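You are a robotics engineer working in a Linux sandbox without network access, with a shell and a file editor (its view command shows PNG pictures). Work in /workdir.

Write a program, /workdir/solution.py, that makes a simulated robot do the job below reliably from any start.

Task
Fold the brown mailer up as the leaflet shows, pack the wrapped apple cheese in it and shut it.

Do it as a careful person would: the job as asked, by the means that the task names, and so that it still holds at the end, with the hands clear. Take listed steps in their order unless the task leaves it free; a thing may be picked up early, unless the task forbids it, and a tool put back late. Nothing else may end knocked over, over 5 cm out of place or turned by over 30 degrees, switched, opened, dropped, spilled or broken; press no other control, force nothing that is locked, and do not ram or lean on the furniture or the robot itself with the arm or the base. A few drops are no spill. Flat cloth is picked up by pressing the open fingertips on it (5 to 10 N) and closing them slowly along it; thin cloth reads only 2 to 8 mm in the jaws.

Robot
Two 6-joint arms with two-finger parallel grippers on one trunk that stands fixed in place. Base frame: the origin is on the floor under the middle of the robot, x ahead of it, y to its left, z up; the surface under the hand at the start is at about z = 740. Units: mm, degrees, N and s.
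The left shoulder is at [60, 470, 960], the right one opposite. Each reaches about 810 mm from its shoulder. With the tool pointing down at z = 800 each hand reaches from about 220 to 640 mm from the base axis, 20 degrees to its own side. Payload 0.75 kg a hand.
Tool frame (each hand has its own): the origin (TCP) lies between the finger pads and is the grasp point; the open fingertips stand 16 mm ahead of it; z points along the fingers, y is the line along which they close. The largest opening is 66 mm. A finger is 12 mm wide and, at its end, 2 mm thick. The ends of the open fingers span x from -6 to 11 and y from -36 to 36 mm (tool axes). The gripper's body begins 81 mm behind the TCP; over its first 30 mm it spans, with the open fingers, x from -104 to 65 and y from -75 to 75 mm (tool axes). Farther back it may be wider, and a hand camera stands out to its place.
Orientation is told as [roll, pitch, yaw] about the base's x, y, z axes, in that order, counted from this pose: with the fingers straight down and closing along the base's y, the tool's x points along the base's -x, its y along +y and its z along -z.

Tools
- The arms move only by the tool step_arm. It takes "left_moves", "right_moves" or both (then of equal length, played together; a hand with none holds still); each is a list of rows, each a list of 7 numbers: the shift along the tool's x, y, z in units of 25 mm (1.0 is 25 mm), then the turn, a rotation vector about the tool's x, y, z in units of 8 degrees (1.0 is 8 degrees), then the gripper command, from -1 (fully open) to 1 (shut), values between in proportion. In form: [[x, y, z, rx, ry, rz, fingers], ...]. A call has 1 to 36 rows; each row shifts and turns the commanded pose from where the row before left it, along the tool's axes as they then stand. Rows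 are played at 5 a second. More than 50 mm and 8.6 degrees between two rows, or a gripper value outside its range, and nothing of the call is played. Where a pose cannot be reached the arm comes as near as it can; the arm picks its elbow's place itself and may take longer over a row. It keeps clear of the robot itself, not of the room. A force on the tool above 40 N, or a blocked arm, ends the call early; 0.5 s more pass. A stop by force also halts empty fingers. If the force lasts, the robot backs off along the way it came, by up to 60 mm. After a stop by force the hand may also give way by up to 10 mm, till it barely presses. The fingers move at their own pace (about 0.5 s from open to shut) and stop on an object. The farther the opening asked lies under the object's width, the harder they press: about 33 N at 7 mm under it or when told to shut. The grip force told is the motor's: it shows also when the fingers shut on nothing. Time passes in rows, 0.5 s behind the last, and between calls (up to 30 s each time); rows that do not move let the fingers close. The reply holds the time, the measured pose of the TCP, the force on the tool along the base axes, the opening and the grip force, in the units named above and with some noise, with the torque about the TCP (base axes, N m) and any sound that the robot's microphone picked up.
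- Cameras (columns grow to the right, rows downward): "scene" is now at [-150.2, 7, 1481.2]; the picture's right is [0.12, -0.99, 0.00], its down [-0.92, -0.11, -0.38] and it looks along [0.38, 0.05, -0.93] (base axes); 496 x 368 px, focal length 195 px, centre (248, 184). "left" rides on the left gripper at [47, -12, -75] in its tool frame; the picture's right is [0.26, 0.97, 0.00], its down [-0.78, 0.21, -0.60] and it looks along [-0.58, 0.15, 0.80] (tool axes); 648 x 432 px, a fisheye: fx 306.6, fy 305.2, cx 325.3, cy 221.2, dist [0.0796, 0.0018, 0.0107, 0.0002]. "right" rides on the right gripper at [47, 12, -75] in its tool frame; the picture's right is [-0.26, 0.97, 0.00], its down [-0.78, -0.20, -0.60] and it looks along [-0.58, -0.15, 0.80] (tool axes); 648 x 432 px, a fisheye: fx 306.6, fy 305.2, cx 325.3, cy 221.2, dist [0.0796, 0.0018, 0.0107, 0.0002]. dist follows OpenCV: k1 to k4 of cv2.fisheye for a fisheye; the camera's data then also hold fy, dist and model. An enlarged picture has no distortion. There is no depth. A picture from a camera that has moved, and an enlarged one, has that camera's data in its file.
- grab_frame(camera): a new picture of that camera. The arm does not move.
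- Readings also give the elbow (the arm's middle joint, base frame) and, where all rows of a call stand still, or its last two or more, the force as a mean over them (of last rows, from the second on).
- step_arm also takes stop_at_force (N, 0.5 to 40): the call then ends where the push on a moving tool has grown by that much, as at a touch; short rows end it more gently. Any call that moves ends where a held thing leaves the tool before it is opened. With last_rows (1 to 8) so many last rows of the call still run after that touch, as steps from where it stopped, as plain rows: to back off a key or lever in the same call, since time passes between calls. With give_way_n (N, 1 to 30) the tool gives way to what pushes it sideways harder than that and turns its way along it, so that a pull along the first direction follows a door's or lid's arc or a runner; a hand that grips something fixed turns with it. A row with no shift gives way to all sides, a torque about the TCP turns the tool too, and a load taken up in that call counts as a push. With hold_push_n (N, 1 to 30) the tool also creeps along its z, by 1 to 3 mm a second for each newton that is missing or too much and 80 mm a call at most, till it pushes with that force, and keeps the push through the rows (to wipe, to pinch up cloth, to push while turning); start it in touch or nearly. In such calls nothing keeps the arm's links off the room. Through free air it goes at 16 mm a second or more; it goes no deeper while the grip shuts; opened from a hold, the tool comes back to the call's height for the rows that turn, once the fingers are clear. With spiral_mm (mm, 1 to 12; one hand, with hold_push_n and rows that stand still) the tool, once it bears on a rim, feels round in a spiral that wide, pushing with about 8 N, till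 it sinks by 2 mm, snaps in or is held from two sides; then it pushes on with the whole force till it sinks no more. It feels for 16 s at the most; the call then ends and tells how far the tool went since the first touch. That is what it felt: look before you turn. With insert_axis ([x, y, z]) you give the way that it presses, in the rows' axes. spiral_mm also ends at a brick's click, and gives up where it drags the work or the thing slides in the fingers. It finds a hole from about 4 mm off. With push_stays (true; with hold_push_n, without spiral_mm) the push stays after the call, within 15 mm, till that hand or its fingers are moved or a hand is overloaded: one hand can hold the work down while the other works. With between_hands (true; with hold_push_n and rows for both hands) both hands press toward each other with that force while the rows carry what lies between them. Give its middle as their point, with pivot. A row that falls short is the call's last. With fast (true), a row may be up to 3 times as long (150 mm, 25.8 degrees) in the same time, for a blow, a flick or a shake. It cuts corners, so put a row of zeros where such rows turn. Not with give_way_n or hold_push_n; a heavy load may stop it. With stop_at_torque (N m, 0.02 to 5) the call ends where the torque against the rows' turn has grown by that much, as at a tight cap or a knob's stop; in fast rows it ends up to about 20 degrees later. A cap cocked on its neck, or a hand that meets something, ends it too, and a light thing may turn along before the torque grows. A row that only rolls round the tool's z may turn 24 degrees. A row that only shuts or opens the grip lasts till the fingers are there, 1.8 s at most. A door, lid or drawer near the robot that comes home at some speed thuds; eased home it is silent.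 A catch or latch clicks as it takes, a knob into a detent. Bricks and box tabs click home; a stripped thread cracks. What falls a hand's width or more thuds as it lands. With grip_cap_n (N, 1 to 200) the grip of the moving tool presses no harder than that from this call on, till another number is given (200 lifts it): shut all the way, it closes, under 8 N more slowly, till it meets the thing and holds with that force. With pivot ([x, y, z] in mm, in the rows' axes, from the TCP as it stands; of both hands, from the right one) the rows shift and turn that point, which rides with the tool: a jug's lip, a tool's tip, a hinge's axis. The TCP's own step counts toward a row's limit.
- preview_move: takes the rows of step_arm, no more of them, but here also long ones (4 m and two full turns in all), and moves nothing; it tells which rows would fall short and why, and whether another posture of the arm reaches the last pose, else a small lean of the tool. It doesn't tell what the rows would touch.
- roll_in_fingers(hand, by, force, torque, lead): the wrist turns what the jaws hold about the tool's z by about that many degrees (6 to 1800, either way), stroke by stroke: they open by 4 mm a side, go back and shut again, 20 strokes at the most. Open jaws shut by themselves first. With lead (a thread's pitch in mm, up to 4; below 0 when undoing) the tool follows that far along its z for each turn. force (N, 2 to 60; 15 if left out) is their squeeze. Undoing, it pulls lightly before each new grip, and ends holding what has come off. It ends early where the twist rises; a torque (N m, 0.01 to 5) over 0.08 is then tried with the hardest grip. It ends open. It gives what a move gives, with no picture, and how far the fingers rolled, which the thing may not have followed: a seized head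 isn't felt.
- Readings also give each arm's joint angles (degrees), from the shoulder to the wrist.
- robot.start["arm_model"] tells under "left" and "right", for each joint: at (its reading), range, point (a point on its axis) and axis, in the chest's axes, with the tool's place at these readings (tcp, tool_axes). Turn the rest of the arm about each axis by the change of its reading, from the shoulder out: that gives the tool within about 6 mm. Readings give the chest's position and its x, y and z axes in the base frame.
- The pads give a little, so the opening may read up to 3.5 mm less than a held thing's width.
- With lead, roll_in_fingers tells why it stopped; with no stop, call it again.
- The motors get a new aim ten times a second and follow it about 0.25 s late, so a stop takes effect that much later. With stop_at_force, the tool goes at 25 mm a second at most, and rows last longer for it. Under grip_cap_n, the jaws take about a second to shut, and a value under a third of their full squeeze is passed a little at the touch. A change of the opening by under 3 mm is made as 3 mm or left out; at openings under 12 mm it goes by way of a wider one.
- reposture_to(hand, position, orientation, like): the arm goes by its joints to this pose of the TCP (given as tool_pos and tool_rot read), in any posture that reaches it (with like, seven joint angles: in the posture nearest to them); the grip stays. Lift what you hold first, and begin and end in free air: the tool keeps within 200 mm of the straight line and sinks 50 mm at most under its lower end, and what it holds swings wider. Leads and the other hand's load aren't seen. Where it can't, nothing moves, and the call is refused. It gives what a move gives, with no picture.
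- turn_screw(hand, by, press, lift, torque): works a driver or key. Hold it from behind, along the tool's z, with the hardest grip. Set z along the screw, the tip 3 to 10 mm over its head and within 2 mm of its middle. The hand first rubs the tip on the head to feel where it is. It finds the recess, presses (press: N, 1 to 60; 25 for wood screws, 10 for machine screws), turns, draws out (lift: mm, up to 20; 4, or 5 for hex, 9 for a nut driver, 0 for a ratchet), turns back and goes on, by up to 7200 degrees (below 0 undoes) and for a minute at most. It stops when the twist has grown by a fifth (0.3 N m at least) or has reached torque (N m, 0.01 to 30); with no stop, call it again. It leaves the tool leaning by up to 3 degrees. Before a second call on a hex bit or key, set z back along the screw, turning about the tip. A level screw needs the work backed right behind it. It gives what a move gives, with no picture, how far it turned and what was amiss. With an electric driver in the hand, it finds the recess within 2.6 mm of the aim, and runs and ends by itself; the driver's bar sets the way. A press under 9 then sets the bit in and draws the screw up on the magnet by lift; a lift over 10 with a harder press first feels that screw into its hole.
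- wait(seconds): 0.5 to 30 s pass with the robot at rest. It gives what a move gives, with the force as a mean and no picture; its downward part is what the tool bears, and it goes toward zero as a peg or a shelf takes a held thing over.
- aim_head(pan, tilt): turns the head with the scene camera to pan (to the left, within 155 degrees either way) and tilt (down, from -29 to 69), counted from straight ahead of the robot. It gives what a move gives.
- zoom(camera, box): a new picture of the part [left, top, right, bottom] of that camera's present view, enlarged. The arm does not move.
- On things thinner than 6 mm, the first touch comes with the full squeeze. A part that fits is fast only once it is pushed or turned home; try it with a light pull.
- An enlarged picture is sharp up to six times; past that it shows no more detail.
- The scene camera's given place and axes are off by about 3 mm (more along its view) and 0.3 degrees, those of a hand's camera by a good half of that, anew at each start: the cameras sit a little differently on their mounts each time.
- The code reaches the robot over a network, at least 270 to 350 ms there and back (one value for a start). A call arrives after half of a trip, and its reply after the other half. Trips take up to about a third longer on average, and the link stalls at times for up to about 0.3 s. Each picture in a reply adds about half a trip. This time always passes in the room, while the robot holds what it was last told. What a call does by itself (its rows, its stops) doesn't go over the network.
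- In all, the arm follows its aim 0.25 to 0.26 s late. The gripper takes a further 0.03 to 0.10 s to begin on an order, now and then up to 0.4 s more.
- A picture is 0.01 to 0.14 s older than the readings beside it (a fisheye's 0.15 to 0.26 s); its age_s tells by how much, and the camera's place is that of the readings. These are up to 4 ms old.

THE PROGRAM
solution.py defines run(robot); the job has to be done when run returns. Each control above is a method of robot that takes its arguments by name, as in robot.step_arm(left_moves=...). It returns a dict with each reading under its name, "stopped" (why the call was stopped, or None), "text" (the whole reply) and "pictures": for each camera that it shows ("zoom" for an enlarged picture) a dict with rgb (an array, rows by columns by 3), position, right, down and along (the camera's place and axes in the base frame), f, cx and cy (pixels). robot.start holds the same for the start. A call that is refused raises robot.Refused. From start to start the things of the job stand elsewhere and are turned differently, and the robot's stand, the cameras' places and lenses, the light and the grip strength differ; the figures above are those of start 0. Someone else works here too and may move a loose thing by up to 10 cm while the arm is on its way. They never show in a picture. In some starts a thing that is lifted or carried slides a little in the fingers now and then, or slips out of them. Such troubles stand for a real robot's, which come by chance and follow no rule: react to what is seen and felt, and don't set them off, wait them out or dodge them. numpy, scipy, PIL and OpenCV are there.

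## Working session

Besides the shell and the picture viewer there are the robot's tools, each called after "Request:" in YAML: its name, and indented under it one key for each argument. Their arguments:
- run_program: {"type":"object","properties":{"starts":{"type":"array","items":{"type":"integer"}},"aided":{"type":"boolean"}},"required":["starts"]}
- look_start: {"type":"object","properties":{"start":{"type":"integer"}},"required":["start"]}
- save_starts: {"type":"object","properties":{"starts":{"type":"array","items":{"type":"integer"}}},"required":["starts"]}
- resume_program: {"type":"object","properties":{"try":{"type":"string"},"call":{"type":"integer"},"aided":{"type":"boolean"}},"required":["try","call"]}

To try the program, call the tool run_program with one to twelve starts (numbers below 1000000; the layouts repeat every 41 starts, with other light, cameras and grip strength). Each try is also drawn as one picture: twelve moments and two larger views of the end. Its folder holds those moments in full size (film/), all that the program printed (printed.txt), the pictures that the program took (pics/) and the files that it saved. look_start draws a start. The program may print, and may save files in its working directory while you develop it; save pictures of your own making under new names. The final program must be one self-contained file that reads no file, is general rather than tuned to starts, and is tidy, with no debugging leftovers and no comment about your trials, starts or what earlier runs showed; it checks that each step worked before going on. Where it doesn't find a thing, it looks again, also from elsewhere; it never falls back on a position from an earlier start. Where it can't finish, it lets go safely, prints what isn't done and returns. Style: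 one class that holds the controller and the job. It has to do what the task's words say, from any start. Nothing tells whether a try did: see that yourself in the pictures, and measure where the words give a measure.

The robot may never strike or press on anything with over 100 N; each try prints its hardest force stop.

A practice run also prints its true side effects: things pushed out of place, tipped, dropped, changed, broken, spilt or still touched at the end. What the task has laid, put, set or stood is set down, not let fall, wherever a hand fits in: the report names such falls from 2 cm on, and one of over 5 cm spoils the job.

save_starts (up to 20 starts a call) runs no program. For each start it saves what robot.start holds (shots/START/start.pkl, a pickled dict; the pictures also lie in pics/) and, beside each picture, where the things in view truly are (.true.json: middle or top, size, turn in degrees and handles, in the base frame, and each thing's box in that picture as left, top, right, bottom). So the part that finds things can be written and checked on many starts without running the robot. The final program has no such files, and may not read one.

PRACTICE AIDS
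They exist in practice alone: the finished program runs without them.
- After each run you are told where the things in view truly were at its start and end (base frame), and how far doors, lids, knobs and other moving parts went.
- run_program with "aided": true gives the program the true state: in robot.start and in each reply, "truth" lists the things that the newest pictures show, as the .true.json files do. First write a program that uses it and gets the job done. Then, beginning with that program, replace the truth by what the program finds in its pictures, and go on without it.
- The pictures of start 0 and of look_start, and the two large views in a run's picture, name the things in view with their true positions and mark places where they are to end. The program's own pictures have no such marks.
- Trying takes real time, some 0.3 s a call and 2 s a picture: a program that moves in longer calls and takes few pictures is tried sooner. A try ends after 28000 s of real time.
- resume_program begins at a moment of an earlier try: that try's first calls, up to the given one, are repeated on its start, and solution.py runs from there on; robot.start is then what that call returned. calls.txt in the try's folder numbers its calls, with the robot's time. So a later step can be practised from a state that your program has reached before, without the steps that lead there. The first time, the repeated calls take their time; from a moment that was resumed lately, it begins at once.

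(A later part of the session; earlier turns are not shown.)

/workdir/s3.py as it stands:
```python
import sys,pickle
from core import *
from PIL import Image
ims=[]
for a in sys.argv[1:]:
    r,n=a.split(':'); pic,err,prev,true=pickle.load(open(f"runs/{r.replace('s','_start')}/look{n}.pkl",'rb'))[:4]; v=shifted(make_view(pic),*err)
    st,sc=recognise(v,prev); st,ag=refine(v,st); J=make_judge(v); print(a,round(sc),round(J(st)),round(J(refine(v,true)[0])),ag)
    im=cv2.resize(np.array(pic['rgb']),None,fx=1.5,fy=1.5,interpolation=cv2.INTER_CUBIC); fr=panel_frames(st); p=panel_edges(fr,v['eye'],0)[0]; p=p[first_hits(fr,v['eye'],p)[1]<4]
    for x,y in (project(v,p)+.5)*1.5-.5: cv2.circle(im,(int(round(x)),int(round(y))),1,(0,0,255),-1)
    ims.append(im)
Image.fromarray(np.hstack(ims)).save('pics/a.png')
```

```bash
cd /workdir && sed -n 420,800p core.py
```

```text
    for step in (6, 4):
        improve_place((3, 1), True)
        while improve(USUAL_FOLDS):
            pass
        for name, (low, high) in FOLDS.items():
            improve([{name: angle} for angle in np.arange(low, high, step)])
        for name in reversed(FOLDS):
            parent = BLANK[name][0]
            while improve([{name: state[name] + change} for change in (1.5, -1.5)] + [
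                    {parent: state[parent] + change, name: state[name] - change * ratio}
                    for change in (1.5, -1.5, step, -step) for ratio in (1, 1.5, 2.5) if parent != 'base']):
                pass
    return state, judge(state)


def refine(view, mailer):
    """Fits the mailer's place and angles finely to its outline on the table; also tells how many edge points agree."""
    names, frames = list(mailer), panel_frames(mailer)
    points, normals, _ = panel_edges(frames, view['eye'])
    free = first_hits(frames, view['eye'], points + 3 * normals)[0] < 0

    def changed(change):
        return {name: mailer[name] + step for name, step in zip(names, change)}

    def edges(change):
        return [values[free] for values in panel_edges(panel_frames(changed(change)), view['eye'])]

    def measure(change, reach):
        pixels, outward = across(view, *edges(change))
        offsets, found = find_rims(view, 'card', pixels, outward, reach)
        return found, outward[found], offsets[found]

    change, _, agree, _ = fit_edges(lambda change: project(view, edges(change)[0]), measure,
                                    [4 if name in PLACE else 1.5 for name in names], (5, 4, 4))
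    return changed(change), agree / free.sum()


MAP_CELL = 4.0
MAP_X, MAP_Y = np.meshgrid(np.arange(-100, 1100, MAP_CELL), np.arange(-800, 900, MAP_CELL), indexing='ij')


def table_map(view, mask, height=0):
    """One of the view's masks as seen from straight above."""
    return sample(view[mask], project(view, np.stack([MAP_X, MAP_Y, np.full_like(MAP_X, TABLE + height)], -1)))


def match_shape(evidence, outlines, headings, allowed):
    """Where in the allowed cells a flat shape with table all round it matches a map best, and how well (1 at best)."""
    reach, best = int((max(np.linalg.norm(outline, axis=1).max() for outline in outlines) + 25) / MAP_CELL), (None, -1)
    for heading in headings:
        shape = np.zeros((2 * reach + 1,) * 2, np.uint8)
        for outline in outlines:
            corners = outline @ turn(0, 0, heading)[:2, :2].T / MAP_CELL + reach
            cv2.fillPoly(shape, [np.round(corners[:, ::-1]).astype('i4')], 1)
        border = cv2.dilate(shape, np.ones((11, 11), np.uint8)) - shape
        pattern = (shape / shape.sum() - border / border.sum()).astype('f4') / 2
        score = cv2.filter2D(evidence, -1, pattern, borderType=cv2.BORDER_CONSTANT) * allowed
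        cell = np.unravel_index(score.argmax(), score.shape)
        if score[cell] > best[1]:
            best = {'x': MAP_X[cell], 'y': MAP_Y[cell], 'heading': float(heading)}, score[cell]
    return best


def match_blank(view):
    outlines = [vec(*panel[3]) for panel in BLANK.values()]
    return match_shape(table_map(view, 'card') - table_map(view, 'table'), outlines, range(-180, 180, 4),
                       (MAP_X > 120) & (MAP_X < 650))


CHEESE = vec(120, 55, 32)
CHEESE_ROUNDING = 0.6         # how far its rounded edges lie inside a sharp block's


def match_cheese(view, mailer, near=None):
    outline = vec((1, 1), (1, -1), (-1, -1), (-1, 1)) * (CHEESE[:2] + 8) / 2
    evidence = table_map(view, 'wrap', CHEESE[2] / 2) - table_map(view, 'table', CHEESE[2] / 2)
    cells = np.stack([MAP_X.ravel(), MAP_Y.ravel(), np.full(MAP_X.size, TABLE + CHEESE[2] / 2)], 1)
    evidence[first_hits(panel_frames(mailer), view['eye'], cells)[0].reshape(MAP_X.shape) >= 0] = -0.5
    allowed = (MAP_X > 180) & (MAP_X < 760) & (MAP_Y > -650) & (MAP_Y < 250)
    if near:
        allowed &= np.hypot(MAP_X - near['x'], MAP_Y - near['y']) < 140
    return match_shape(evidence, [outline], range(-90, 90, 5), allowed)


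def fit_cheese(view, cheese, span):
    """Lays the outline of the cheese on its picture; also tells how many edge points agree."""
    eye, points, normals, tangents = from_world(cheese, view['eye']) - vec(0, 0, CHEESE[2] / 2), [], [], []
    for along in range(3):
        first, second = np.delete(np.eye(3), along, 0)
        for one, other in ((first, second), (first, -second), (-first, second), (-first, -second)):
            corner = (one + other) * CHEESE / 2
            if ((eye - corner) @ one > 0) != ((eye - corner) @ other > 0):
                for offset in np.arange(6 - CHEESE[along] / 2, CHEESE[along] / 2 - 5, 3):
                    points.append(corner - CHEESE_ROUNDING * (one + other) + np.eye(3)[along] * offset
                                  + vec(0, 0, CHEESE[2] / 2))
                    normals.append(one + other)
                    tangents.append(np.eye(3)[along])

    def placed(change):
        return {name: cheese[name] + step for name, step in zip(('x', 'y', 'heading'), change)}

    def pixels_of(change):
        return project(view, to_world(placed(change), vec(*points)))

    def measure(change, reach):
        back = turn(0, 0, -placed(change)['heading'])
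        pixels, outward = across(view, to_world(placed(change), vec(*points)), normals @ back, tangents @ back)
        offsets, found = find_rims(view, 'wrap', pixels, outward, reach)
        return found, outward[found], offsets[found]

    change, _, agree, _ = fit_edges(pixels_of, measure, vec(15, 15, 8), [span, span, span // 2, 6, 5])
    return placed(change), agree


# ---------------------------------------------------------------- the job

ROBOT = {'x': 0.0, 'y': 0.0, 'heading': 0.0}
FLAT_PLACE = {'x': 304.0, 'y': 35.0, 'heading': 0.0}     # where the base lies while the blank is flat
WORK_X = 397.0                # and how far ahead of the arms once the lid is off the table
STANDBY = (0, 270, 120), aim(-90, 60, -90)
CHEESE_HOLD = 10.0            # height of the fingertips on the cheese
WALL_GRIP, WALL_LEAN = -31.0, -8.0     # where and how leant the fingers work on a side wall, to clear the lid
WALL_TOP_AXES = aim(-90, 52, -90)
GENTLE = 6.0                  # squeeze that leaves no dent


class Stopped(Exception):
    """A step was cut short."""


class MailerJob:
    """Controls the two arms and does the job with them."""

    def __init__(self, robot):
        self.robot = robot
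        self.readings = robot.start
        self.scene = make_view(robot.start['pictures']['scene'])
        self.scene_error = (np.zeros(3), np.zeros(6))
        self.mailer = self.cheese = None
        self.waiting = self.work_place = None                       # where the cheese waits and the mailer is folded
        self.packed = False
        self.heard = ''
        self.slack = 1                                              # share of the usual leeway in the mailer's place
        self.attempts = Counter()
        self.calibration = {side: np.zeros(12) for side in HAND}
        self.sightings = {side: [] for side in HAND}
        self.command = {}                                           # pose that each arm was last told
        self.joints = {}                                            # joint angles that each arm is meant to have
        self.sense = {side: np.zeros(6) for side in HAND}           # which way each joint last turned
        self.trim = {side: np.zeros(6) for side in HAND}
        self.load = {side: np.zeros(3) for side in HAND}
        self.opening = {side: OPEN for side in HAND}

    # ------------------------------------------------------------ readings

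    def call(self, tool, **arguments):
        try:
            reply = getattr(self.robot, tool)(**arguments)
        except self.robot.Refused as refusal:
            raise Stopped(f'{tool} was refused') from refusal
        self.heard += ' '.join(re.findall('heard: .*', reply['text']))
        if 'left_tool_pos' in reply:
            self.readings = reply
        return reply

    def read(self, side, name):
        return np.array(self.readings[f'{HAND[side]}_{name}'], float)

    def read_pose(self, side):
        return self.read(side, 'tool_pos'), Rotation.from_euler('xyz', self.read(side, 'tool_rot'), True).as_matrix() @ DOWN

    def read_joints(self, side):
        return np.delete(self.read(side, 'joint angles'), 2)

    def true_pose(self, side, joints=None, calibration=None):
        joints = self.read_joints(side) if joints is None else joints
        calibration = self.calibration[side] if calibration is None else calibration
        point, axes = arm_chain(side, joints + calibration[:6])[:2]
        return point + calibration[6:9], axes

    def joints_for(self, side, point, axes):
        joints = arm_joints(side, point - self.calibration[side][6:9], axes)
        if joints is None:
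            raise Stopped(f'the {HAND[side]} hand cannot reach {np.round(point)}')
        return joints - self.calibration[side][:6]

    # ------------------------------------------------------------ motion

    def at(self, side, point, axes, opening=0, finger=0, force=(0, 0, 0), free=False, place=None):
        """A waypoint that puts a fingertip (1 or -1; 0 for between them) at a point of the mailer frame.

        It is written for the left hand; force is what the tip is to exert; free ones are reached by the joints.
        """
        place = place or self.mailer
        frame = turn(0, 0, place['heading']) @ mirror(side)
        tool = frame @ axes @ mirror(side)
        tip = to_world(place, point, side)
        return {'point': tip - tool @ vec(0, side * finger * opening / 2, TIP), 'tip': tip, 'axes': tool,
                'opening': opening, 'force': frame @ force, 'free': free}

    def fingertip(self, side, finger=0, place=None):
        """Where a fingertip truly is, in the mailer frame as written for the left hand."""
        point, axes = self.true_pose(side)
        tip = point + axes @ vec(0, side * finger * self.read(side, 'width') / 2, TIP)
        return from_world(place or self.mailer, tip, side)

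    def plan(self, side, way, pace):
        """Joint angles, opening and force for each row of a way; it sinks slowly near the table and never into it."""
        joints, opening, force, steps = self.joints[side], self.opening[side], self.load[side], []
        for goal in way:
            point, axes = self.true_pose(side, joints)
            end = self.joints_for(side, goal['point'], goal['axes'])
            twist, height = turn_of(axes.T @ goal['axes']), lowest_corner(goal['point'], goal['axes'], goal['opening'])
            if height < min(-6, lowest_corner(point, axes, opening)):
                raise Stopped(f'the {HAND[side]} hand would meet the table')
            count = 1 + int(max(np.linalg.norm(goal['point'] - point) / pace, np.linalg.norm(twist) / min(6.5, pace / 2),
                                np.linalg.norm(goal['force'] - force) / 5, goal['free'] * abs(end - joints).max() / 9,
                                (height < 70) * (point - goal['point'])[2] / 13))
            for share in np.arange(1, count + 1) / count:
                between = joints + share * (end - joints) if goal['free'] else self.joints_for(
                    side, point + share * (goal['point'] - point), axes @ turn(*share * twist))
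                steps.append((between, opening + share * (goal['opening'] - opening),
                              force + share * (goal['force'] - force)))
            joints, opening, force = end, goal['opening'], goal['force']
        return steps

    def poses_for(self, side, joints, opening, force):
        """The commanded poses (mostly one) and openings that take an arm on to these joint angles."""
        self.sense[side] = np.clip(self.sense[side] + (joints - self.joints[side]) / 0.15, -1, 1)
        lead = servo_lead(side, joints, self.sense[side], force) + self.trim[side]
        point, axes = arm_chain(side, joints + lead)[:2]
        last_point, last_axes = self.command[side]
        twist = turn_of(last_axes.T @ axes)
        count = 1 + int(max(np.linalg.norm(point - last_point) / 48, np.linalg.norm(twist) / 8.4))
        self.command[side] = point, axes
        self.joints[side], self.opening[side], self.load[side] = joints, opening, force
        return [(last_point + share * (point - last_point), last_axes @ turn(*share * twist), opening)
                for share in np.arange(1, count + 1) / count]

    def move(self, ways, pace=25, rest=0, **options):
        """Plays a list of waypoints for each hand named; pace is the length of a row."""
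        plans = {side: self.plan(side, way, pace) for side, way in ways.items()}
        for side in ways:
            self.trim[side] = np.zeros(6)
        self.play(plans, rest, **options)

    def play(self, plans, rest=0, carrying=False, **options):
        """Sends the rows. Card that slips off a finger ends a call too, but only a lost load ends the move."""
        poses = {side: [(*self.command[side], self.opening[side])] for side in plans}
        for index in range(max(map(len, plans.values())) + rest):
            for side, steps in plans.items():
                poses[side] += self.poses_for(side, *steps[min(index, len(steps) - 1)])
            total = max(map(len, poses.values())) - 1
            for way in poses.values():
                way += way[-1:] * (total + 1 - len(way))
        done = 0
        while done < total:
            reply = self.call('step_arm', **options, **{
                HAND[side] + '_moves': [row_between(*pair) for pair in zip(way[done:done + 36], way[done + 1:])]
                for side, way in poses.items()})
            short = re.search(r'out of reach.*?row (\d+).*?short by ([\d.]+) mm', reply['text'])
            slipped = re.search(r'(?:row (\d+).*)?held thing', str(reply['stopped']))
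            if not reply['stopped'] and not short:
                done += 36
                continue
            try:
                if not (slipped and not carrying or not reply['stopped'] and float(short[2]) < 2):
                    raise Stopped(reply['stopped'] or 'a pose was out of reach')
                done = min(done + int((slipped or short)[1] or 36), total)
                for side in HAND:
                    self.command_pose(side, *(poses[side][done][:2] if side in poses else self.command[side]))
            except Stopped:
                self.resume_from_readings()
                raise

    def resume_from_readings(self):
        """After a stop the arms are told to stay where they are."""
        for side in HAND:
            self.command[side], self.joints[side] = self.read_pose(side), self.read_joints(side)
            self.load[side], self.trim[side] = np.zeros(3), np.zeros(6)

    def settle(self, *sides, within=1.5):
        """Trims the command of hands in free air until they stand where they are meant to."""
        for _ in range(3):
            plans = {}
            for side in sides:
                meant, found = self.true_pose(side, self.joints[side])[0], self.true_pose(side)[0]
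                if np.linalg.norm(meant - found) > within:
                    miss = self.joints[side] - self.read_joints(side)
                    miss[3::2] = 0
                    self.sense[side] = np.where(abs(miss) > 0.15, np.sign(miss), self.sense[side])
                    self.trim[side] = self.trim[side] + 0.6 * miss
                    plans[side] = [(self.joints[side], self.opening[side], self.load[side])]
            if not plans:
                return
            self.play(plans)

    def command_pose(self, side, point, axes):
        """Commands a pose outright, which after a stop makes the command known again."""
        joints = arm_joints(side, point, axes)
        self.call('reposture_to', hand=HAND[side], position=list(point),
                  orientation=list(Rotation.from_matrix(axes @ DOWN).as_euler('xyz', True)),
                  like=list(np.insert(self.read_joints(side) if joints is None else joints, 2, 0)))

    def reposture(self, side, point, axes):
        """Takes a hand by its joints to a pose as read."""
        self.command_pose(side, point, axes)
        self.command[side], self.joints[side] = (point, axes), arm_joints(side, point, axes)
        self.load[side], self.trim[side] = np.zeros(3), np.zeros(6)

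    # ------------------------------------------------------------ looking

    def zoom(self, point, size):
        """An enlarged scene picture, size millimetres wide, round a point."""
        middle = project(self.scene, point)
        half = self.scene['focus'][0] * size / 2 / ((point - self.scene['eye']) @ self.scene['axes'][:, 2]) * vec(1, 0.742)
        limit = vec(*self.scene['light'].shape[::-1])
        middle = np.clip(middle, half, limit - half)
        reply = self.call('zoom', camera='scene', box=[int(value) for value in np.r_[middle - half, middle + half]])
        return shifted(make_view(reply['pictures']['zoom']), *self.scene_error)

    def survey(self):
        """A new picture of the whole table."""
        self.scene = make_view(self.call('grab_frame', camera='scene')['pictures']['scene'])
        return shifted(self.scene, *self.scene_error)

    def find_blank(self, level=False):
        """Finds the flat blank; with level, it also serves to set the scene camera's height and tilt right."""
        self.mailer, score = match_blank(self.survey())
        view = self.zoom(to_world(self.mailer, (85, 0, 0)), 680)
        about = to_world(self.mailer, (0, 0, 0))
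        spread = vec(12, 12, 6, 0.3, 0.3, 4) if level else vec(12, 12, 0.01, 0.001, 0.001, 4)
        change, _, agree, _ = fit_camera(view, self.mailer, about, spread, 14)
        self.mailer = {'x': about[0] - change[0], 'y': about[1] - change[1], 'heading': self.mailer['heading'] - change[5]}
        if level:
            self.scene_error = to_world(self.mailer, (0, 0, 0)), change * vec(0, 0, 1, 1, 1, 0)
        return score > 0.35 and agree > 80

    def find_cheese(self):
        """Finds the cheese on the table: near where it was last, else anywhere within reach."""
        view = self.survey()
        for near in (self.cheese, None):
            rough, score = match_cheese(view, self.mailer, near)
            if score > 0.3:
                seen, agree = fit_cheese(self.zoom(to_world(rough, (0, 0, 16)), 380), rough, 24)
                print('cheese', score * 100, agree, seen)
                if agree > 40:
                    self.cheese = seen
                    return True
        return False

    def hand_view(self, side):
        """A hand's picture, with the camera placed as the calibration has it, and its mount on the tool."""
        view = make_view(self.call('grab_frame', camera=HAND[side])['pictures'][HAND[side]])
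        point, axes = self.read_pose(side)
        mount = (view['eye'] - point) @ axes, axes.T @ view['axes']
        eye, axes = self.camera_pose(side, self.read_joints(side), mount, self.calibration[side])
        return {**view, 'eye': eye, 'axes': axes}, mount

    def camera_pose(self, side, joints, mount, calibration):
        point, axes = self.true_pose(side, joints, calibration)
        return point + axes @ (mount[0] + calibration[9:]), axes @ mount[1]

    def sight(self, side):
        """Finds from the blank in a hand's picture where that hand truly is, and refits the arm's calibration."""
        view, mount = self.hand_view(side)
        about, doubt = self.true_pose(side)[0], 1 / (1 + len(self.sightings[side]))
        change, information, agree, found = fit_camera(view, self.mailer, about, vec(10, 10, 10, 4, 4, 4), 12 + 45 * doubt)
        if agree < 60 or agree < 0.8 * found:
            return False
        seen = shifted(view, about, change)
        spread = np.linalg.inv(information) + np.diag(vec(0.7, 0.7, 0.7, 0.15, 0.15, 0.15) ** 2)
        self.sightings[side].append((self.read_joints(side), mount, seen['eye'], seen['axes'], about - view['eye'],
                                     np.linalg.inv(np.linalg.cholesky(spread))))
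        self.calibration[side] = least_squares(lambda values: self.sighting_errors(side, values), self.calibration[side],
                                               loss='soft_l1', f_scale=2).x
        return True

    def sighting_errors(self, side, calibration):
        errors = [calibration / CALIBRATION_SPREAD]
        for joints, mount, seen_eye, seen_axes, lever, weight in self.sightings[side]:
```

```bash
cd /workdir && sed -n 800,1150p core.py
```

```text
        for joints, mount, seen_eye, seen_axes, lever, weight in self.sightings[side]:
            eye, axes = self.camera_pose(side, joints, mount, calibration)
            rotation = axes @ seen_axes.T
            errors.append(weight @ np.r_[eye - seen_eye + rotation @ lever - lever, turn_of(rotation)])
        return np.concatenate(errors)

    # ------------------------------------------------------------ common moves

    def reaches(self, side, *way):
        return all(arm_joints(side, goal['point'] - self.calibration[side][6:9], goal['axes']) is not None for goal in way)

    def rest_way(self, side):
        return [self.at(side, (280, 470, 200), aim(0, 90), OPEN, free=True, place=ROBOT)]

    def press(self, points, axes, force, opening=0, finger=0):
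        """Sets fingertips down, each hand on its point of the card, and presses there; tells where they stand."""
        def go(rise, push, pace=25):
            self.move({side: [self.at(side, point + vec(0, 0, rise), axes[side], opening, finger, (0, 0, -push))]
                       for side, point in points.items()}, pace)

        points = {side: vec(*point, 2 * HALF + 6.5 * abs(axes[side][2, 0])) for side, point in points.items()}
        go(5, 0)
        self.settle(*points)
        go(0, 6, 4)
        for side in points:
            points[side] = self.fingertip(side, finger)
            goal = self.at(side, points[side], axes[side], opening, finger)
            self.joints[side] = self.joints_for(side, goal['point'], goal['axes'])
        go(0, force)
        return points

    def squeeze(self, sides, opening, cap=200):
        self.play({side: [(self.joints[side], opening, self.load[side])] for side in sides}, rest=3, grip_cap_n=cap)

    def lift(self, *sides, height=40, back=0):
        """Takes hands straight up, and back along their fingers."""
        poses = {side: self.true_pose(side) for side in sides}
        self.move({side: [{'point': point + share * (vec(0, 0, height) - back * axes[:, 2]), 'axes': axes,
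                           'opening': self.opening[side], 'force': np.zeros(3), 'free': False} for share in (0.05, 1)]
                   for side, (point, axes) in poses.items()})

    # ------------------------------------------------------------ making room

    def get_ready(self):
        """Takes both hands out of the view and finds the blank, the cheese and the places to work at."""
        for side in HAND:
            goal = self.rest_way(side)[0]
            self.reposture(side, goal['point'], goal['axes'])
        self.call('aim_head', pan=5, tilt=60)
        if not self.find_blank(level=True):
            raise Stopped('the blank was not found')
        if not self.find_cheese():
            raise Stopped('the cheese was not found')
        self.choose_places()

    def choose_places(self):
        """Where on the free table the blank is to lie, and where the cheese is to wait."""
        view = shifted(self.scene, *self.scene_error)
        cells = np.stack([MAP_X, MAP_Y, np.full_like(MAP_X, TABLE)], -1)
        free = table_map(view, 'table') > 0.5
        free |= first_hits(panel_frames(self.mailer), view['eye'], cells.reshape(-1, 3))[0].reshape(free.shape) >= 0
        free |= (abs(from_world(self.cheese, cells)[..., :2] - (12, 0)) < (88, 50)).all(-1)
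        free = cv2.morphologyEx(free.astype(np.uint8), cv2.MORPH_CLOSE, np.ones((5, 5), np.uint8))
        room = cv2.erode(free, np.ones((int(160 / MAP_CELL), int(130 / MAP_CELL)), np.uint8)) > 0
        room &= (MAP_Y < -215) & (MAP_X < 610) & ((MAP_X > 570) | (MAP_Y < -420))
        if not room.any():
            raise Stopped('there is no room for the cheese')
        cell = np.unravel_index(np.where(room, np.hypot(MAP_X - 590, MAP_Y + 310), np.inf).argmin(), room.shape)
        self.waiting = {'x': MAP_X[cell], 'y': MAP_Y[cell], 'heading': 0.0}

    def sight_from_afar(self, side):
        """A first calibration of a hand, from wherever it can see the blank."""
        shoulder = JOINT_STEPS[0, :2] * (1, -side)
        way = vec(self.mailer['x'] + 40, self.mailer['y']) - shoulder
        place = {**self.mailer, 'heading': np.degrees(np.arctan2(way[1], way[0]))}
        for offset in range(60, 400, 30):
            goal = self.at(side, (-offset, 0, 150), aim(0, 80), OPEN, free=True, place=place)
            if self.reaches(side, goal):
                self.move({side: [goal]}, pace=45)
                if self.find_blank() and self.sight(side):
                    return
        raise Stopped(f'the {HAND[side]} hand does not see the blank')

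    def grasp_cheese(self):
        """Looks at the cheese from just above until it lies as expected, takes it by its long sides; gives the grip."""
        for _ in range(5):
            place = self.cheese
            grip = aim(0, np.interp(place['x'], (220, 310), (108, 80)))
            self.move({RIGHT: [self.at(RIGHT, (0, 0, 110), grip, OPEN, free=True, place=place),
                               self.at(RIGHT, (0, 0, 55), grip, OPEN, place=place)]}, pace=35)
            self.settle(RIGHT)
            view = self.hand_view(RIGHT)[0]
            seen, agree = fit_cheese(view, place, 40)
            if agree < 30:
                self.lift(RIGHT, height=100)
                self.move({RIGHT: self.rest_way(RIGHT)}, pace=45)
                self.find_cheese()
                continue
            self.cheese = seen
            print('hand', agree, distance(seen, place))
            if distance(seen, place) > 20:
                continue
            self.move({RIGHT: [self.at(RIGHT, (0, 0, 42), grip, OPEN, place=seen)]})
            self.settle(RIGHT, within=1.2)
            self.move({RIGHT: [self.at(RIGHT, (0, 0, CHEESE_HOLD), grip, OPEN, place=seen)]}, pace=10)
            self.squeeze([RIGHT], 0, GENTLE)
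            if self.holds_cheese():
                return grip
            self.squeeze([RIGHT], OPEN)
            self.lift(RIGHT, height=70)
        raise Stopped('the cheese could not be taken')

    def holds_cheese(self):
        return abs(self.read(RIGHT, 'width') - CHEESE[1]) < 7

    def clear_cheese(self):
        """Moves the cheese, close over the table, to where it is out of the way of the folding."""
        if not self.sightings[RIGHT]:
            self.sight_from_afar(RIGHT)
        for _ in range(4):
            grip, start = self.grasp_cheese(), self.cheese
            corner = {**start, 'y': min(start['y'], self.waiting['y']), 'heading': 0}
            self.move({RIGHT: [self.at(RIGHT, (0, 0, CHEESE_HOLD + height), grip, force=(0, 0, 2.5), place=place)
                               for place, height in ((start, 10), (corner, 10), (self.waiting, 10))]}, pace=20)
            self.move({RIGHT: [self.at(RIGHT, (0, 0, CHEESE_HOLD - 1), grip, place=self.waiting)]}, pace=5)
            self.squeeze([RIGHT], OPEN)
            self.cheese = self.waiting
            self.lift(RIGHT, height=70)
            self.move({RIGHT: self.rest_way(RIGHT)}, pace=45)
            if self.find_cheese() and distance(self.cheese, self.waiting) < 30:
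                return
        raise Stopped('the cheese could not be moved aside')

    def sliding_axes(self, points):
        """Two hands lean apart; a single one trails behind its way."""
        lean = -40 if len(points) == 2 else 40
        return {side: turn(0, 0, -side * self.mailer['heading'] * 0.7) @ aim(lean, 81, lean) for side in points}

    def slide(self, points, axes, stations):
        """Draws the mailer over the table, by way of these places, with the fingertips that press on it."""
        keys, last = ('x', 'y', 'heading'), self.mailer
        for station in stations:
            start, end = (vec(*map(place.get, keys)) for place in (last, station))
            for values in np.linspace(start, end, 2 + int(np.linalg.norm((end - start) * (1, 1, 2.4)) / 70))[1:]:
                place, ways = dict(zip(keys, values)), {}
                for side, point in points.items():
                    point[2] = self.fingertip(side)[2]
                    way = from_world(place, to_world(last, point, side), side) - point
                    ways[side] = [self.at(side, point, axes[side], force=-4 * way / max(np.linalg.norm(way), 8) - (0, 0, 10), place=place)]
                self.move(ways, pace=15)
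                self.note_crease(points, 0)
                last = place
        self.mailer = {**self.mailer, **last}
        self.lift(*points, height=70)

    def place_blank(self):
        """Draws the blank to the middle with the left hand and squares it up with both."""
        for _ in range(7):
            self.find_blank()
            off = distance(self.mailer, FLAT_PLACE)
            if off < 14 and abs(self.mailer['heading']) < 3:
                return
            if off > 90:
                points = {LEFT: (max(np.clip(80 + self.mailer['heading'], 55, 115), min(350 - self.mailer['x'], 150)), 10)}
            else:
                points = {side: (np.clip(side * self.mailer['heading'] * 3, 0, 95), 130) for side in HAND}
            self.move({side: [self.at(side, (*point, 110), self.sliding_axes(points)[side], OPEN, free=True)]
                       for side, point in points.items()}, pace=45)
            before = self.mailer
            self.find_blank()
            if distance(self.mailer, before) > 10 or not all([self.sight(side) for side in points]):
                continue
            axes, nearer = self.sliding_axes(points), {**self.mailer, 'x': FLAT_PLACE['x'] + 15}
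            self.move({side: [self.at(side, (*point, 28), axes[side])] for side, point in points.items()})
            self.slide(self.press(points, axes, 10), axes,
                       [FLAT_PLACE] if len(points) == 2 else [nearer, {**nearer, 'y': FLAT_PLACE['y']}])
            self.lift(*points)
        raise Stopped('the blank could not be laid in the middle')

    def calibrate(self):
        """Shows the blank to both hands in the postures that they will work in."""
        for point, axes in (((0, 140, 100), aim(-90, 85, -90)), ((0, 150, 70), aim(-90, 60, -90)),
                            ((0, 230, 60), aim(-90, 40, -90)), ((120, 170, 80), aim(-75, 45, -100)),
                            ((-10, 150, 110), aim(-20, 75, 10))):
            self.move({side: [self.at(side, point, axes, OPEN, free=True)] for side in HAND}, pace=40)
            self.find_blank()
            for side in HAND:
                self.sight(side)
        if min(map(len, self.sightings.values())) < 4:
            raise Stopped('the hands could not be calibrated')
        ahead = max(self.true_pose(side)[0][0] - self.read_pose(side)[0][0] for side in HAND)
        self.work_place = {'x': WORK_X + max(ahead, -4), 'y': 0.0, 'heading': 0.0}
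        self.stand_by()

    # ------------------------------------------------------------ folding

    def angle(self, name, side=None):
        return self.mailer.get(f'{HAND[side]} {name}' if side else name, 0)

    def stand_by(self, *sides):
        self.move({side: [self.at(side, *STANDBY, OPEN, free=True)] for side in sides or HAND}, pace=45)

    def recover(self):
        """After a stop: lets go, draws both hands back and up, and makes their commands known again."""
        for side in HAND:
            with suppress(Stopped):
                self.reposture(side, *self.read_pose(side))
            width = self.read(side, 'width')
            self.opening[side] = min(width + 14, OPEN) if width > 1 else 0
        self.play({side: [(self.joints[side], self.opening[side], self.load[side])] for side in HAND}, rest=3, grip_cap_n=200)
        for side in sorted(HAND, key=lambda side: -self.true_pose(side)[0][2]):
            for height, back in ((9, 3), (3, 25), (0, 30), (35, 0), (35, 0), (35, 0)):
                with suppress(Stopped):
                    if self.true_pose(side)[0][2] < TABLE + (220 if back else 150):
                        self.lift(side, height=height, back=back)
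            goal = self.at(side, *STANDBY, place=self.work_place) if self.work_place else self.rest_way(side)[0]
            self.reposture(side, goal['point'], goal['axes'])

    def hold(self, side, point, dip, opening, force=18):
        """Holds the mailer down with two fingertips."""
        axes = aim(-90, dip)
        self.move({side: [self.at(side, (point[0], point[1] + 40, 85), axes, opening, free=True),
                          self.at(side, (*point, 25), axes, opening)]}, pace=40)
        self.press({side: point}, {side: axes}, force, opening)

    def let_go(self, side):
        self.lift(side, height=30)
        point = self.fingertip(side)
        self.move({side: [self.at(side, point + vec(0, 30, 50), aim(-90, 55), self.opening[side]),
                          self.at(side, *STANDBY, OPEN, free=True)]}, pace=40)

    def crease(self, side, heel, outward, upright, angle=45):
        """Lifts a flat flap: one fingertip presses by its crease, the other grips its edge, and the hand tips over."""
        outward = vec(*outward, 0)
        finger = -int(np.sign(upright[:, 1] @ outward))

        def tipped(by):
            return turn(*by * np.cross(outward, (0, 0, 1))) @ upright

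        def tip_over(*angles):
            width = self.read(side, 'width')
            self.move({side: [{**self.at(side, heel, tipped(by), width, finger, (0, 0, -17)), 'opening': 0}
                              for by in angles]}, pace=10)

        self.move({side: [self.at(side, (*heel, 70), tipped(-1.9), OPEN, finger, free=True)]}, pace=40)
        self.press({side: heel}, {side: tipped(-1.9)}, 17, OPEN, finger)
        self.note_crease([side], finger)
        self.squeeze([side], 0, 10)
        heel = self.fingertip(side, finger)
        self.note_crease([side], finger)
        tip_over(-1.9, -1.9, -1.2, -0.7, 0, 1, 3, 7)
        self.note_crease([side], finger)
        if self.read(side, 'width') > 52:
            while angle > 30 and not self.reaches(side, self.at(side, heel, tipped(angle + 3), 57, finger)):
                angle -= 2
            tip_over(20, angle, angle, angle)
            self.note_crease([side], finger, True)
            tip_over(20)
        self.squeeze([side], OPEN)
        self.lift(side, height=70)
        self.stand_by(side)

    def note_crease(self, *a): pass

    def crease_inner_wall(self, side):
        self.crease(side, (0, 169), (0, 1), aim(0, 90))

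    def crease_back_ear(self):
        self.crease(LEFT, (88, 92), (0, 1), aim(0, 83))

    def crease_front_wall(self):
        self.crease(LEFT, (-64, 76), (-1, 0), aim(-90, 90))

    def behind_lid(self, side, angle, inset=72):
        axes = aim(np.interp(angle, (45, 90, 150), (-90, -110, -100)), np.interp(angle, (45, 100, 150), (18, 16, 36)),
                   np.interp(angle, (45, 100), (-35, 0)))
        return self.against(side, 'lid', (np.interp(angle, (70, 130), (150, 138)), inset), {'back': angle}, axes)

    def swing_back_wall(self, side, peak, last, push, dwell=2):
        first = self.angle('back') - 12
        self.move({side: [{**self.behind_lid(side, first + 5, 190), 'free': True}, self.behind_lid(side, first, 160)]}, pace=40)
        self.move({side: [self.behind_lid(side, first, 112), self.behind_lid(side, first + 10)]}, pace=12)
        self.swing(side, lambda angle: self.behind_lid(side, angle), first + 10, peak, last, push, dwell)
        self.move({side: [self.behind_lid(side, last - 16), self.behind_lid(side, last - 16, 180)]})
        self.stand_by(side)

    def note_peak(self, side=LEFT): pass

    def raise_back_wall(self):
        """Takes the left back ear by its faces, lifts the back wall by it and leaves the ear straight."""
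        def grip(wall, ear, opening=0, back=0):
            angles = {'back': wall, 'left back ear': ear}
            return self.by_faces(LEFT, 'left back ear', (97, 122), angles, aim(-128, 0, -90), opening, back)

        def under(*point):
            return self.at(LEFT, point, aim(-115, 30, -90), OPEN, 1)

        self.hold(RIGHT, (-24, 20), 52, 50)
        self.move({LEFT: [{**under(114, 175, 45), 'free': True}, under(112, 166, 9)]}, pace=35)
        self.settle(LEFT)
        self.move({LEFT: [under(106, 148, 8), under(97, 122, 8), grip(0, 39, 8)]}, pace=8)
        self.squeeze([LEFT], 0)
        self.move({LEFT: [grip(wall, np.interp(wall, (20, 90), (39, 8))) for wall in np.linspace(0, 90, 12)]}, pace=12, rest=20)
        self.note_peak(LEFT)
        self.move({LEFT: [grip(*angles) for angles in ((88, -5), (80, -18), (68, -18), (54, -5))]}, pace=14)
        self.squeeze([LEFT], 20)
        self.move({LEFT: [grip(54, -5, 20, 60)]})
        self.stand_by(LEFT)
        self.let_go(RIGHT)

    def overbend_back_wall(self):
        self.hold(RIGHT, (-12, 152), 46, 62, 24)
        self.swing_back_wall(LEFT, 156, 88, 6, 20)
        self.let_go(RIGHT)

    def behind_front_wall(self, angle, gap=0):
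        """The outer finger's pad on the front wall's edge or, once the wall leans in, its tip on the wall's face."""
        axes = aim(-87, 62, 180)
        if angle >= 90:
            return self.against(LEFT, 'front', (-113.5, 68), {'front': angle}, axes, OPEN, 1, gap)
        edge = spot('front', (-124.5, 68, -HALF), {'front': angle})
        return self.at(LEFT, vec(edge[0] - gap, 68, max(edge[2] - 11, 6)), axes, OPEN, 1)

    def overbend_front_wall(self):
        self.hold(RIGHT, (41, -5), 52, 22)
        first = self.angle('front')
        start = self.behind_front_wall(first, 9)
        self.move({LEFT: [{**start, 'point': start['point'] + vec(0, 30, 70), 'free': True}, start]}, pace=35)
        self.settle(LEFT)
        self.move({LEFT: [{**self.behind_front_wall(first), 'force': vec(4, 0, 0)}]}, pace=6)
        self.note_peak(LEFT)
        self.swing(LEFT, self.behind_front_wall, first, 164, 84, 7, 20, vec(4, 0, 0))
        self.move({LEFT: [self.behind_front_wall(80, 10)]})
        self.lift(LEFT, height=60)
        self.stand_by(LEFT)
        self.let_go(RIGHT)

    def shift_mailer(self):
        """Draws the part-folded mailer to its place, by its flat side walls or by the tops of standing ones."""
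        points, axes = {}, self.sliding_axes(HAND)
        for side in HAND:
            if self.wall_stands(side):
                points[side], axes[side] = self.hold_on_wall(side, 12), WALL_TOP_AXES
            else:
                ahead = np.clip(300 - self.mailer['x'] + 2.3 * side * self.mailer['heading'], 0, 30)
                point = ahead, 132 if self.angle('outer', side) < 10 else 70
                self.move({side: [self.at(side, (*point, 110), axes[side], free=True), self.at(side, (*point, 28), axes[side])]}, pace=40)
                points.update(self.press({side: point}, axes, 10))
        self.slide(points, axes, [self.due_place()])
        self.stand_by()
```

```bash
cd /workdir && sed -n 1150,1492p core.py
```

```text
    def swing(self, side, pose, first, peak, last, push, dwell=1.5, bias=0):
        """Bends a panel: the hand follows pose(angle) to the peak, or till it meets too much force, and eases back."""
        def stroke(start, end):
            way = []
            for angle in np.linspace(start, end, 2 + int(abs(end - start) / 7)):
                goal, ahead = pose(angle), pose(angle + 1)['tip']
                share = np.clip((angle - min(first, last) if end > start else angle - last) / (peak - last), 0, 1)
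                along = (ahead - goal['tip']) / np.linalg.norm(ahead - goal['tip'])
                way.append({**goal, 'force': share * push * along + (1 - share) * bias * (end > start), 'angle': angle})
            return way[1:]

        way = stroke(first, peak)
        while way:
            count = len(way) - 4 if len(way) < 8 else 4
            part, way = way[:max(count, 1)], way[max(count, 1):]
            self.move({side: part}, pace=12)
            self.note_crease([side], 1)
            if np.linalg.norm(self.read(side, 'contact_force')) > 23:
                break
        self.call('wait', seconds=dwell)
        self.note_peak(side)
        self.move({side: stroke(part[-1]['angle'], min(last, part[-1]['angle'] - 25))}, pace=16)

    def against(self, side, panel, point, angles, axes, opening=0, finger=0, gap=0):
        """A waypoint that lays a fingertip on the outer face of a panel, at a point of the flat blank."""
        middle = spot(panel, (*point, 0), angles)
        normal = spot(panel, (*point, -1), angles) - middle
        return self.at(side, middle + normal * (HALF + gap + abs(normal @ axes) @ (6, 1.5, 0)), axes, opening, finger)

    def behind_ear(self, side, wall, angle, gap=0):
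        ear, end = f'left {wall} ear', 1 if wall == 'back' else -1
        azimuth = np.interp(angle, (0, 70, 150), (-108, -82, -64)) if wall == 'back' else -75
        angles = {wall: np.interp(angle, (0, 40, 135), (self.angle(wall), 90, 84 if wall == 'back' else 98)), ear: angle}
        return self.against(side, ear, (end * 78, 137), angles, aim(azimuth, np.interp(angle, (20, 75), (39, 45)), -90), gap=gap)

    def fold_ear(self, side, wall):
        first = self.angle(f'{wall} ear', side)
        start = self.behind_ear(side, wall, first, 22)
        self.move({side: [{**start, 'point': start['point'] - 65 * start['axes'][:, 2], 'free': True}, start]}, pace=35)
        self.swing(side, lambda angle: self.behind_ear(side, wall, angle), first - 12, 156 if wall == 'back' else 132, 70, 3, 3)
        self.move({side: [self.at(side, (0, 175, 60), aim(-85, 45, -90))]})

    def fold_ears(self, side):
        self.hold(-side, (-8, 112), 54, 50)
        for wall in ('back', 'front'):
            if self.angle(f'{wall} ear', side) < 68:
                self.fold_ear(side, wall)
        self.stand_by(side)
        self.let_go(-side)

    def under_side_wall(self, side, angle, gap=0):
        angles = {'left outer': angle, 'left inner': self.angle('inner', side) + angle / 8}
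        return self.against(side, 'left inner', (-10, 212), angles, aim(-90, 30 + angle / 15, -90), OPEN, 1, gap)

    def raise_side_wall(self, side):
        first = self.angle('outer', side)
        if first < 8:
            way = [self.at(side, point, aim(-90, 30, -90), OPEN, 1) for point in ((-10, 250, 40), (-10, 245, 8))]
        else:
            way = [self.under_side_wall(side, first, gap) for gap in (30, 12)]
        self.move({side: [{**way[0], 'free': True}, way[1]]}, pace=35)
        self.settle(side)
        self.swing(side, lambda angle: self.under_side_wall(side, angle), first - 2, 90, 36, 2)

    def crease_wall_top(self, side):
        """Takes the side wall by its faces down to its top crease and overbends that crease."""
        def grip(outer, dip, opening=0, back=0, press=0):
            axes = aim(-90, dip, 90)
            point = spot('left outer', (-16, 161.4, 0), {'left outer': outer}) - back * axes[:, 2]
            return self.at(side, point, axes, opening, force=(0, 0, -press))

        self.move({side: [self.at(side, (-16, 235, 125), aim(-90, 45, -90), OPEN), {**grip(42, 76, 56, 90), 'free': True}]}, pace=40)
        self.move({side: [grip(46, 76, 56, 12)]})
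        self.settle(side)
        self.move({side: [grip(46, 76, 50, -0.7), grip(46, 76, 14, -0.7)]}, pace=10, rest=2)
        self.squeeze([side], 0, 7)
        self.squeeze([side], 0)
        self.note_peak(side)
        self.move({side: [grip(36, 90, 0, -1), grip(20, 108, 0, 0, 2), grip(10, 122, 0, 0, 4)]}, pace=12, rest=12)
        self.note_peak(side)
        self.move({side: [grip(38, 110, 0, 3)]}, pace=12)
        self.squeeze([side], 24)
        self.move({side: [grip(38, 110, 24, 100), self.at(side, (-16, 215, 150), aim(-90, 80, 90), 24)]}, pace=35)

    def over_side_wall(self, side, outer, rolled, gap=0):
        """The upper fingertip on the inner wall, the lower one backing the outer wall."""
        top = np.interp(rolled, (20, 75, 130, 180), (0, 55, 85, 90))
        dip = np.interp(outer + rolled, (150, 185, 220, 239, 246, 254, 269), (37, 60, 77, 88, 95, 95, 91))
        angles = {'left outer': outer, 'left top': top, 'left inner': rolled - top}
        axes = aim(-90, dip, -90, WALL_LEAN)
        point = WALL_GRIP, np.interp(outer + rolled, (105, 158, 195), (197, 206, 215))
        behind = spot('left outer', (0, 120, -3), angles)
        normal = behind - spot('left outer', (0, 120, -2), angles)
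        opening = (behind - spot('left inner', (*point, -2.5), angles)) @ normal / (axes[:, 1] @ normal)
        opening += np.interp(outer, (65, 82), (25, 0))
        return self.against(side, 'left inner', point, angles, axes, np.clip(opening, 0, OPEN), -1, gap)

    def astride(self, side, height, opening, press=0):
        return self.at(side, (WALL_GRIP, 93, height), aim(-90, 90, -90, WALL_LEAN), opening, force=(0, 0, -press))

    def roll_side_wall(self, side):
        def roll(first, last):
            self.move({side: [self.over_side_wall(side, np.interp(angle, (90, 150), (84, 89)), angle)
                              for angle in np.linspace(first, last, 2 + int((last - first) / 7))]}, pace=10)
            self.note_peak(side)

        outer, rolled = self.angle('outer', side), self.angle('top', side) + self.angle('inner', side)
        start = self.over_side_wall(side, outer, rolled, 30)
        self.move({side: [{**start, 'point': start['point'] + vec(0, 30 * side, 55), 'free': True}, start]}, pace=35)
        self.move({side: [self.over_side_wall(side, angle, rolled, gap)
                          for angle, gap in zip(np.linspace(outer, 84, 7), (4, 3, 2, 1, 0, 0, 0))]}, pace=14)
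        roll(rolled, 130)
        self.leave_inside(-side)
        roll(130, 172)

    def latch_side_wall(self, side):
        """Squeezes the wall shut low down, then rubs its inner half down so that the tabs go into their slots."""
        self.move({side: [self.astride(side, 22, 32), self.astride(side, 12, 32)]}, pace=8)
        self.settle(side)
        self.squeeze([side], 0, 200)
        self.note_peak(side)
        self.squeeze([side], 0, 10)
        self.move({side: [self.astride(side, 9, 0, 17)]}, rest=3)
        self.move({side: [self.astride(side, 12, 0)]})
        self.squeeze([side], 24)
        self.note_peak(side)
        self.lift(side, height=90)

    def leave_inside(self, side):
        self.lift(side, height=3)
        self.move({side: [self.at(side, point, aim(-90, 77, 90)) for point in ((-17, 50, 85), (-17, 170, 110))]}, pace=35)

    def fold_side_wall(self, side):
        """Stands a side wall up, rolls it over the ears and latches it, from wherever an earlier attempt left it."""
        if self.angle('outer', side) < 80 or self.rolled(side) < 160:
            self.hold_inside(-side)
            if self.angle('top', side) < 30:
                self.raise_side_wall(side)
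                self.crease_wall_top(side)
                self.look()
                if self.angle('top', side) < 30:
                    raise Stopped('the top of the wall is not creased')
            self.roll_side_wall(side)
        else:
            self.move({side: [{**self.astride(side, 130, 36), 'free': True}, self.astride(side, 70, 36)]}, pace=35)
        self.latch_side_wall(side)
        self.stand_by()

    def hold_inside(self, side):
        axes = aim(-90, 77, 90)
        self.move({side: [self.at(side, (-14, 120, 120), axes, free=True), self.at(side, (-17, 32, 85), axes)]}, pace=40)
        self.press({side: (-17, 32)}, {side: axes}, 18)

    # ------------------------------------------------------------ packing and shutting

    def pack_cheese(self):
        """Carries the cheese low to the box, lifts it over the side wall and sets it down inside."""
        grip = self.grasp_cheese()
        level = turn(0, 0, -90) @ grip
        tilted = turn(0, -9, 0) @ level

        def holding(x, y, height, axes):
            return self.at(RIGHT, (x, y, CHEESE_HOLD + height), axes, force=(0, 0, 2.5))

        self.move({RIGHT: [self.at(RIGHT, (0, 0, CHEESE_HOLD + 14), grip, force=(0, 0, 2.5), place=self.cheese),
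                           holding(-14, 215, 14, level)]}, pace=20, carrying=True)
        self.move({RIGHT: [holding(-14, 200, 88, tilted), holding(-14, 0, 88, tilted), holding(-1, 0, 60, tilted),
                           holding(0, 0, 20, tilted)]}, pace=20, carrying=True)
        self.note_peak(RIGHT)
        self.move({RIGHT: [self.at(RIGHT, (0, 0, CHEESE_HOLD + 3), tilted)]}, pace=5, rest=2)
        self.note_peak(RIGHT)
        self.squeeze([RIGHT], 63, GENTLE)
        self.move({RIGHT: [self.at(RIGHT, point, tilted, 63) for point in ((-4, 0, 45), (-16, 0, 100), (-16, 190, 125))]})
        self.squeeze([RIGHT], OPEN)
        self.stand_by(RIGHT)
        self.packed = True

    def by_faces(self, side, panel, point, angles, axes, opening=0, back=0):
        """A waypoint with a panel between the fingers; the fingertips' point and the axes are those in the flat blank."""
        frame, origin = panel_frame(panel, angles)
        return self.at(side, frame @ (vec(*point, 0) - back * axes[:, 2]) + origin, frame @ axes, opening)

    def fold_wings(self):
        """Takes a wing in each hand, turns both in and leads them into the box, which half shuts the lid."""
        def both(lid, share, opening=0, back=0):
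            return {side: [self.by_faces(side, 'left wing', (205, 121), {'back': self.angle('back'), 'lid': one, 'left wing': (
                part * 90 + (1 - part) * self.angle('wing', side))}, aim(-170, 0, -90), opening, back)
                for one, part in np.broadcast(lid, share)] for side in HAND}

        lid = self.angle('lid')
        self.move({side: [{**way[0], 'free': True}] for side, way in both(lid, 0, 40, 75).items()}, pace=35)
        self.move(both(lid, 0, 40, 36))
        self.settle(*HAND)
        self.move(both(lid, 0, 40), pace=14)
        self.squeeze(HAND, 0)
        self.note_peak(LEFT)
        self.move(both(np.linspace(lid, min(lid, 8), 10), np.linspace(0, 1, 10)), pace=12)
        self.move(both(np.linspace(min(lid, 8), 61, 12), 1), pace=10, rest=10)
        self.note_peak(LEFT)
        self.squeeze(HAND, 16)
        self.move(both(60, 0.98, 16, 48), pace=14)
        self.move({side: [self.at(side, (-70, 170, 110), aim(0, 40), 16), self.at(side, (-50, 210, 130), aim(0, 70), 16)]
                   for side in HAND}, pace=35)
        self.stand_by()

    def crease_tuck(self):
        """Takes the tuck flap by its faces, from the side, and bends it down."""
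        def grip(lid, tuck, opening=0, back=0):
            angles = {'back': self.angle('back'), 'lid': lid, 'tuck': tuck}
            return self.by_faces(LEFT, 'tuck', (280, 67), angles, aim(-90, 0, 90), opening, back)

        first = self.angle('lid'), self.angle('tuck')
        self.move({LEFT: [{**grip(*first, 40, 110), 'free': True}, grip(*first, 40, 40)]}, pace=35)
        self.settle(LEFT)
        self.move({LEFT: [grip(*first, 40)]}, pace=14)
        self.squeeze([LEFT], 0)
        self.note_peak(LEFT)
        self.move({LEFT: [grip(*angles) for angles in np.linspace(first, (42, 94), 10)]}, pace=12, rest=12)
        self.note_peak(LEFT)
        self.move({LEFT: [grip(*angles) for angles in np.linspace((42, 94), (36, 52), 5)]}, pace=12)
        self.squeeze([LEFT], 16)
        self.move({LEFT: [grip(36, 52, 16, 70)]})

    def over_lid(self, lid, tuck, gap=0, press=0):
        """One fingertip on the lid and the other on the tuck flap, astride their crease."""
        angles = {'back': self.angle('back'), 'lid': lid, 'tuck': tuck}
        upper = spot('lid', (226, 32, -HALF - 4 - gap), angles)
        lower = spot('tuck', (np.interp(lid, (56, 70), (283, 272)), 32, -HALF - 5 - gap), angles)
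        span = upper - lower
        axes = turn(0, -np.degrees(np.arctan2(span[2], span[0])), 0) @ aim(-90, 30, 180)
        return self.at(LEFT, (upper + lower) / 2, turn(0, 0, -8) @ axes, min(np.linalg.norm(span), OPEN),
                       force=(np.interp(tuck, (60, 115), (0, 3)), 0, -press))

    def hold_on_wall(self, side, force):
        """Holds the box down with shut fingertips on top of its side wall; tells where they stand."""
        def on_wall(inset, height, press=0):
            return self.at(side, (-5, inset, height), WALL_TOP_AXES, force=(0, 0, -press))

        self.move({side: [{**on_wall(135, 105), 'free': True}]}, pace=35)
        for inset in (93.5, 91):
            self.move({side: [on_wall(inset + 8, 84), on_wall(inset, 75)]}, pace=14)
            self.settle(side, within=1.2)
            self.move({side: [on_wall(inset, 68, 6), on_wall(inset, 68, force)]}, pace=4)
            if self.fingertip(side)[2] > 61:
                return self.fingertip(side)
        raise Stopped('the box is not held')

    def shut_lid(self):
        """Bends the tuck flap in behind the front wall and presses the lid home."""
        def follow(start, end, press, **options):
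            self.move({LEFT: [self.over_lid(*angles, press=press) for angles in np.linspace(start, end, 6)]}, pace=8, **options)
            self.note_crease([RIGHT], 0)
            self.note_peak(LEFT)

        lid, tuck = self.angle('lid'), self.angle('tuck')
        start = self.over_lid(lid, tuck, 12) if lid < 62 else self.over_lid(77, 0, 16)
        self.hold_on_wall(RIGHT, 17)
        self.move({LEFT: [{**start, 'point': start['point'] - 50 * start['axes'][:, 2], 'free': True}, start]}, pace=35)
        self.settle(LEFT)
        if lid < 62:
            follow((lid, tuck), (54, 60), 0)
            follow((54, 60), (54, 121), 1)
            follow((54, 121), (70, 120), 3)
            follow((70, 90), (77, 0), 5)
        follow((77, 0), (93, 0), 9, rest=10)
        self.lift(*HAND, height=50)
        self.stand_by()

    # ------------------------------------------------------------ the order of the work

    def rolled(self, side):
        return self.angle('top', side) + self.angle('inner', side)

    def wall_stands(self, side):
        return self.angle('outer', side) > 84 and self.rolled(side) > 176

    def due_place(self):
        return FLAT_PLACE if self.angle('back') < 24 else self.work_place

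    def out_of_place(self):
        place = self.due_place()
        off = self.mailer['x'] - place['x'], self.mailer['y'] - place['y'], self.mailer['heading']
        return max(-off[0] / 12, off[0] / 18, abs(off[1]) / 24, abs(off[2]) / 6) > self.slack

    def next_step(self):
        """The step that is due, judged by what was last seen, with its arguments; None once the job is done."""
        if not self.waiting:
            return 'get_ready',
        angle, open_sides = self.angle, [side for side in (RIGHT, LEFT) if not self.wall_stands(side)]
        if not self.packed and self.cheese['x'] < 545 and distance(self.cheese, self.waiting) > 35:
            return 'clear_cheese',
        if not self.work_place:
            return ('place_blank',) if self.out_of_place() else ('calibrate',)
        if self.out_of_place():
            return 'shift_mailer',
        for side in open_sides:
            if angle('outer', side) + self.rolled(side) < 9:
                return 'crease_inner_wall', side
        if angle('back') < 24:
            return ('raise_back_wall',) if angle('back ear', LEFT) + 0.8 * angle('back') > 11 else ('crease_back_ear',)
        if angle('back') < 55 and angle('front') < 85 - 4 * self.attempts['overbend_front_wall',]:
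            return ('overbend_front_wall',) if angle('front') > 11 else ('crease_front_wall',)
        if not self.attempts['fold_ears', LEFT] and angle('back') < 88 - 5 * self.attempts['overbend_back_wall',]:
            return 'overbend_back_wall',
        for side in open_sides[::-1]:
            if angle('outer', side) < 10 and min(angle('front ear', side), angle('back ear', side)) < 68:
                return 'fold_ears', side
        if open_sides:
            return 'fold_side_wall', open_sides[0]
        if not self.packed:
            return 'pack_cheese',
        if min(angle('wing', side) for side in HAND) < 75:
            return 'fold_wings',
        if angle('tuck') < (32 if angle('lid') < 62 else 72):
            return 'crease_tuck',
        return ('shut_lid',) if angle('back') + angle('lid') < 177 else None

    def do(self, name, *arguments):
        """Does one step, comes clear if it is cut short, and looks at what it has left."""
        self.slack = 1
        try:
            getattr(self, name)(*arguments)
        except Stopped as problem:
            self.slack = 0.5 if 'reach' in str(problem) else 1
            print(f"{name.replace('_', ' ')} was cut short: {problem}")
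            self.recover()
        if self.work_place:
            self.look()

    def run(self):
        try:
            while step := self.next_step():
                self.attempts[step] += 1
                if self.attempts[step] > (9 if step[0] == 'shift_mailer' else 4):
                    raise Stopped('it failed again and again')
                self.do(*step)
        except Stopped as problem:
            with suppress(Stopped):
                self.recover()
            print(f"Not done: {step[0].replace('_', ' ')} and all that follows it ({problem}).")
        else:
            print('The mailer is folded and shut, with the cheese in it.')
```

```bash
cd /workdir && export OMP_NUM_THREADS=1; ls runs/*/look*.pkl | wc -l; ls -d runs/05* runs/06* | tr '\n' ' '; python3 s3.py 054s39:431 054s39:449
```

```text
164
runs/050_start39 runs/051_start39 runs/052_start39 runs/053_start39 runs/054_start39 runs/055_start39 runs/056_start39 runs/057_start39 runs/058_start0 runs/058_start14 runs/058_start29 runs/058_start7 runs/059_start0 runs/059_start12 runs/059_start29 runs/060_start0 runs/060_start12 runs/060_start29 runs/061_start0 runs/061_start12 runs/061_start29 runs/061_start7 runs/062_start0 runs/062_start12 runs/062_start29 runs/063_start29 runs/064_start0 runs/065_start0 054s39:431 2092 2072 2063 0.9026217228464419
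054s39:449 2134 2120 2123 0.9645390070921985
```

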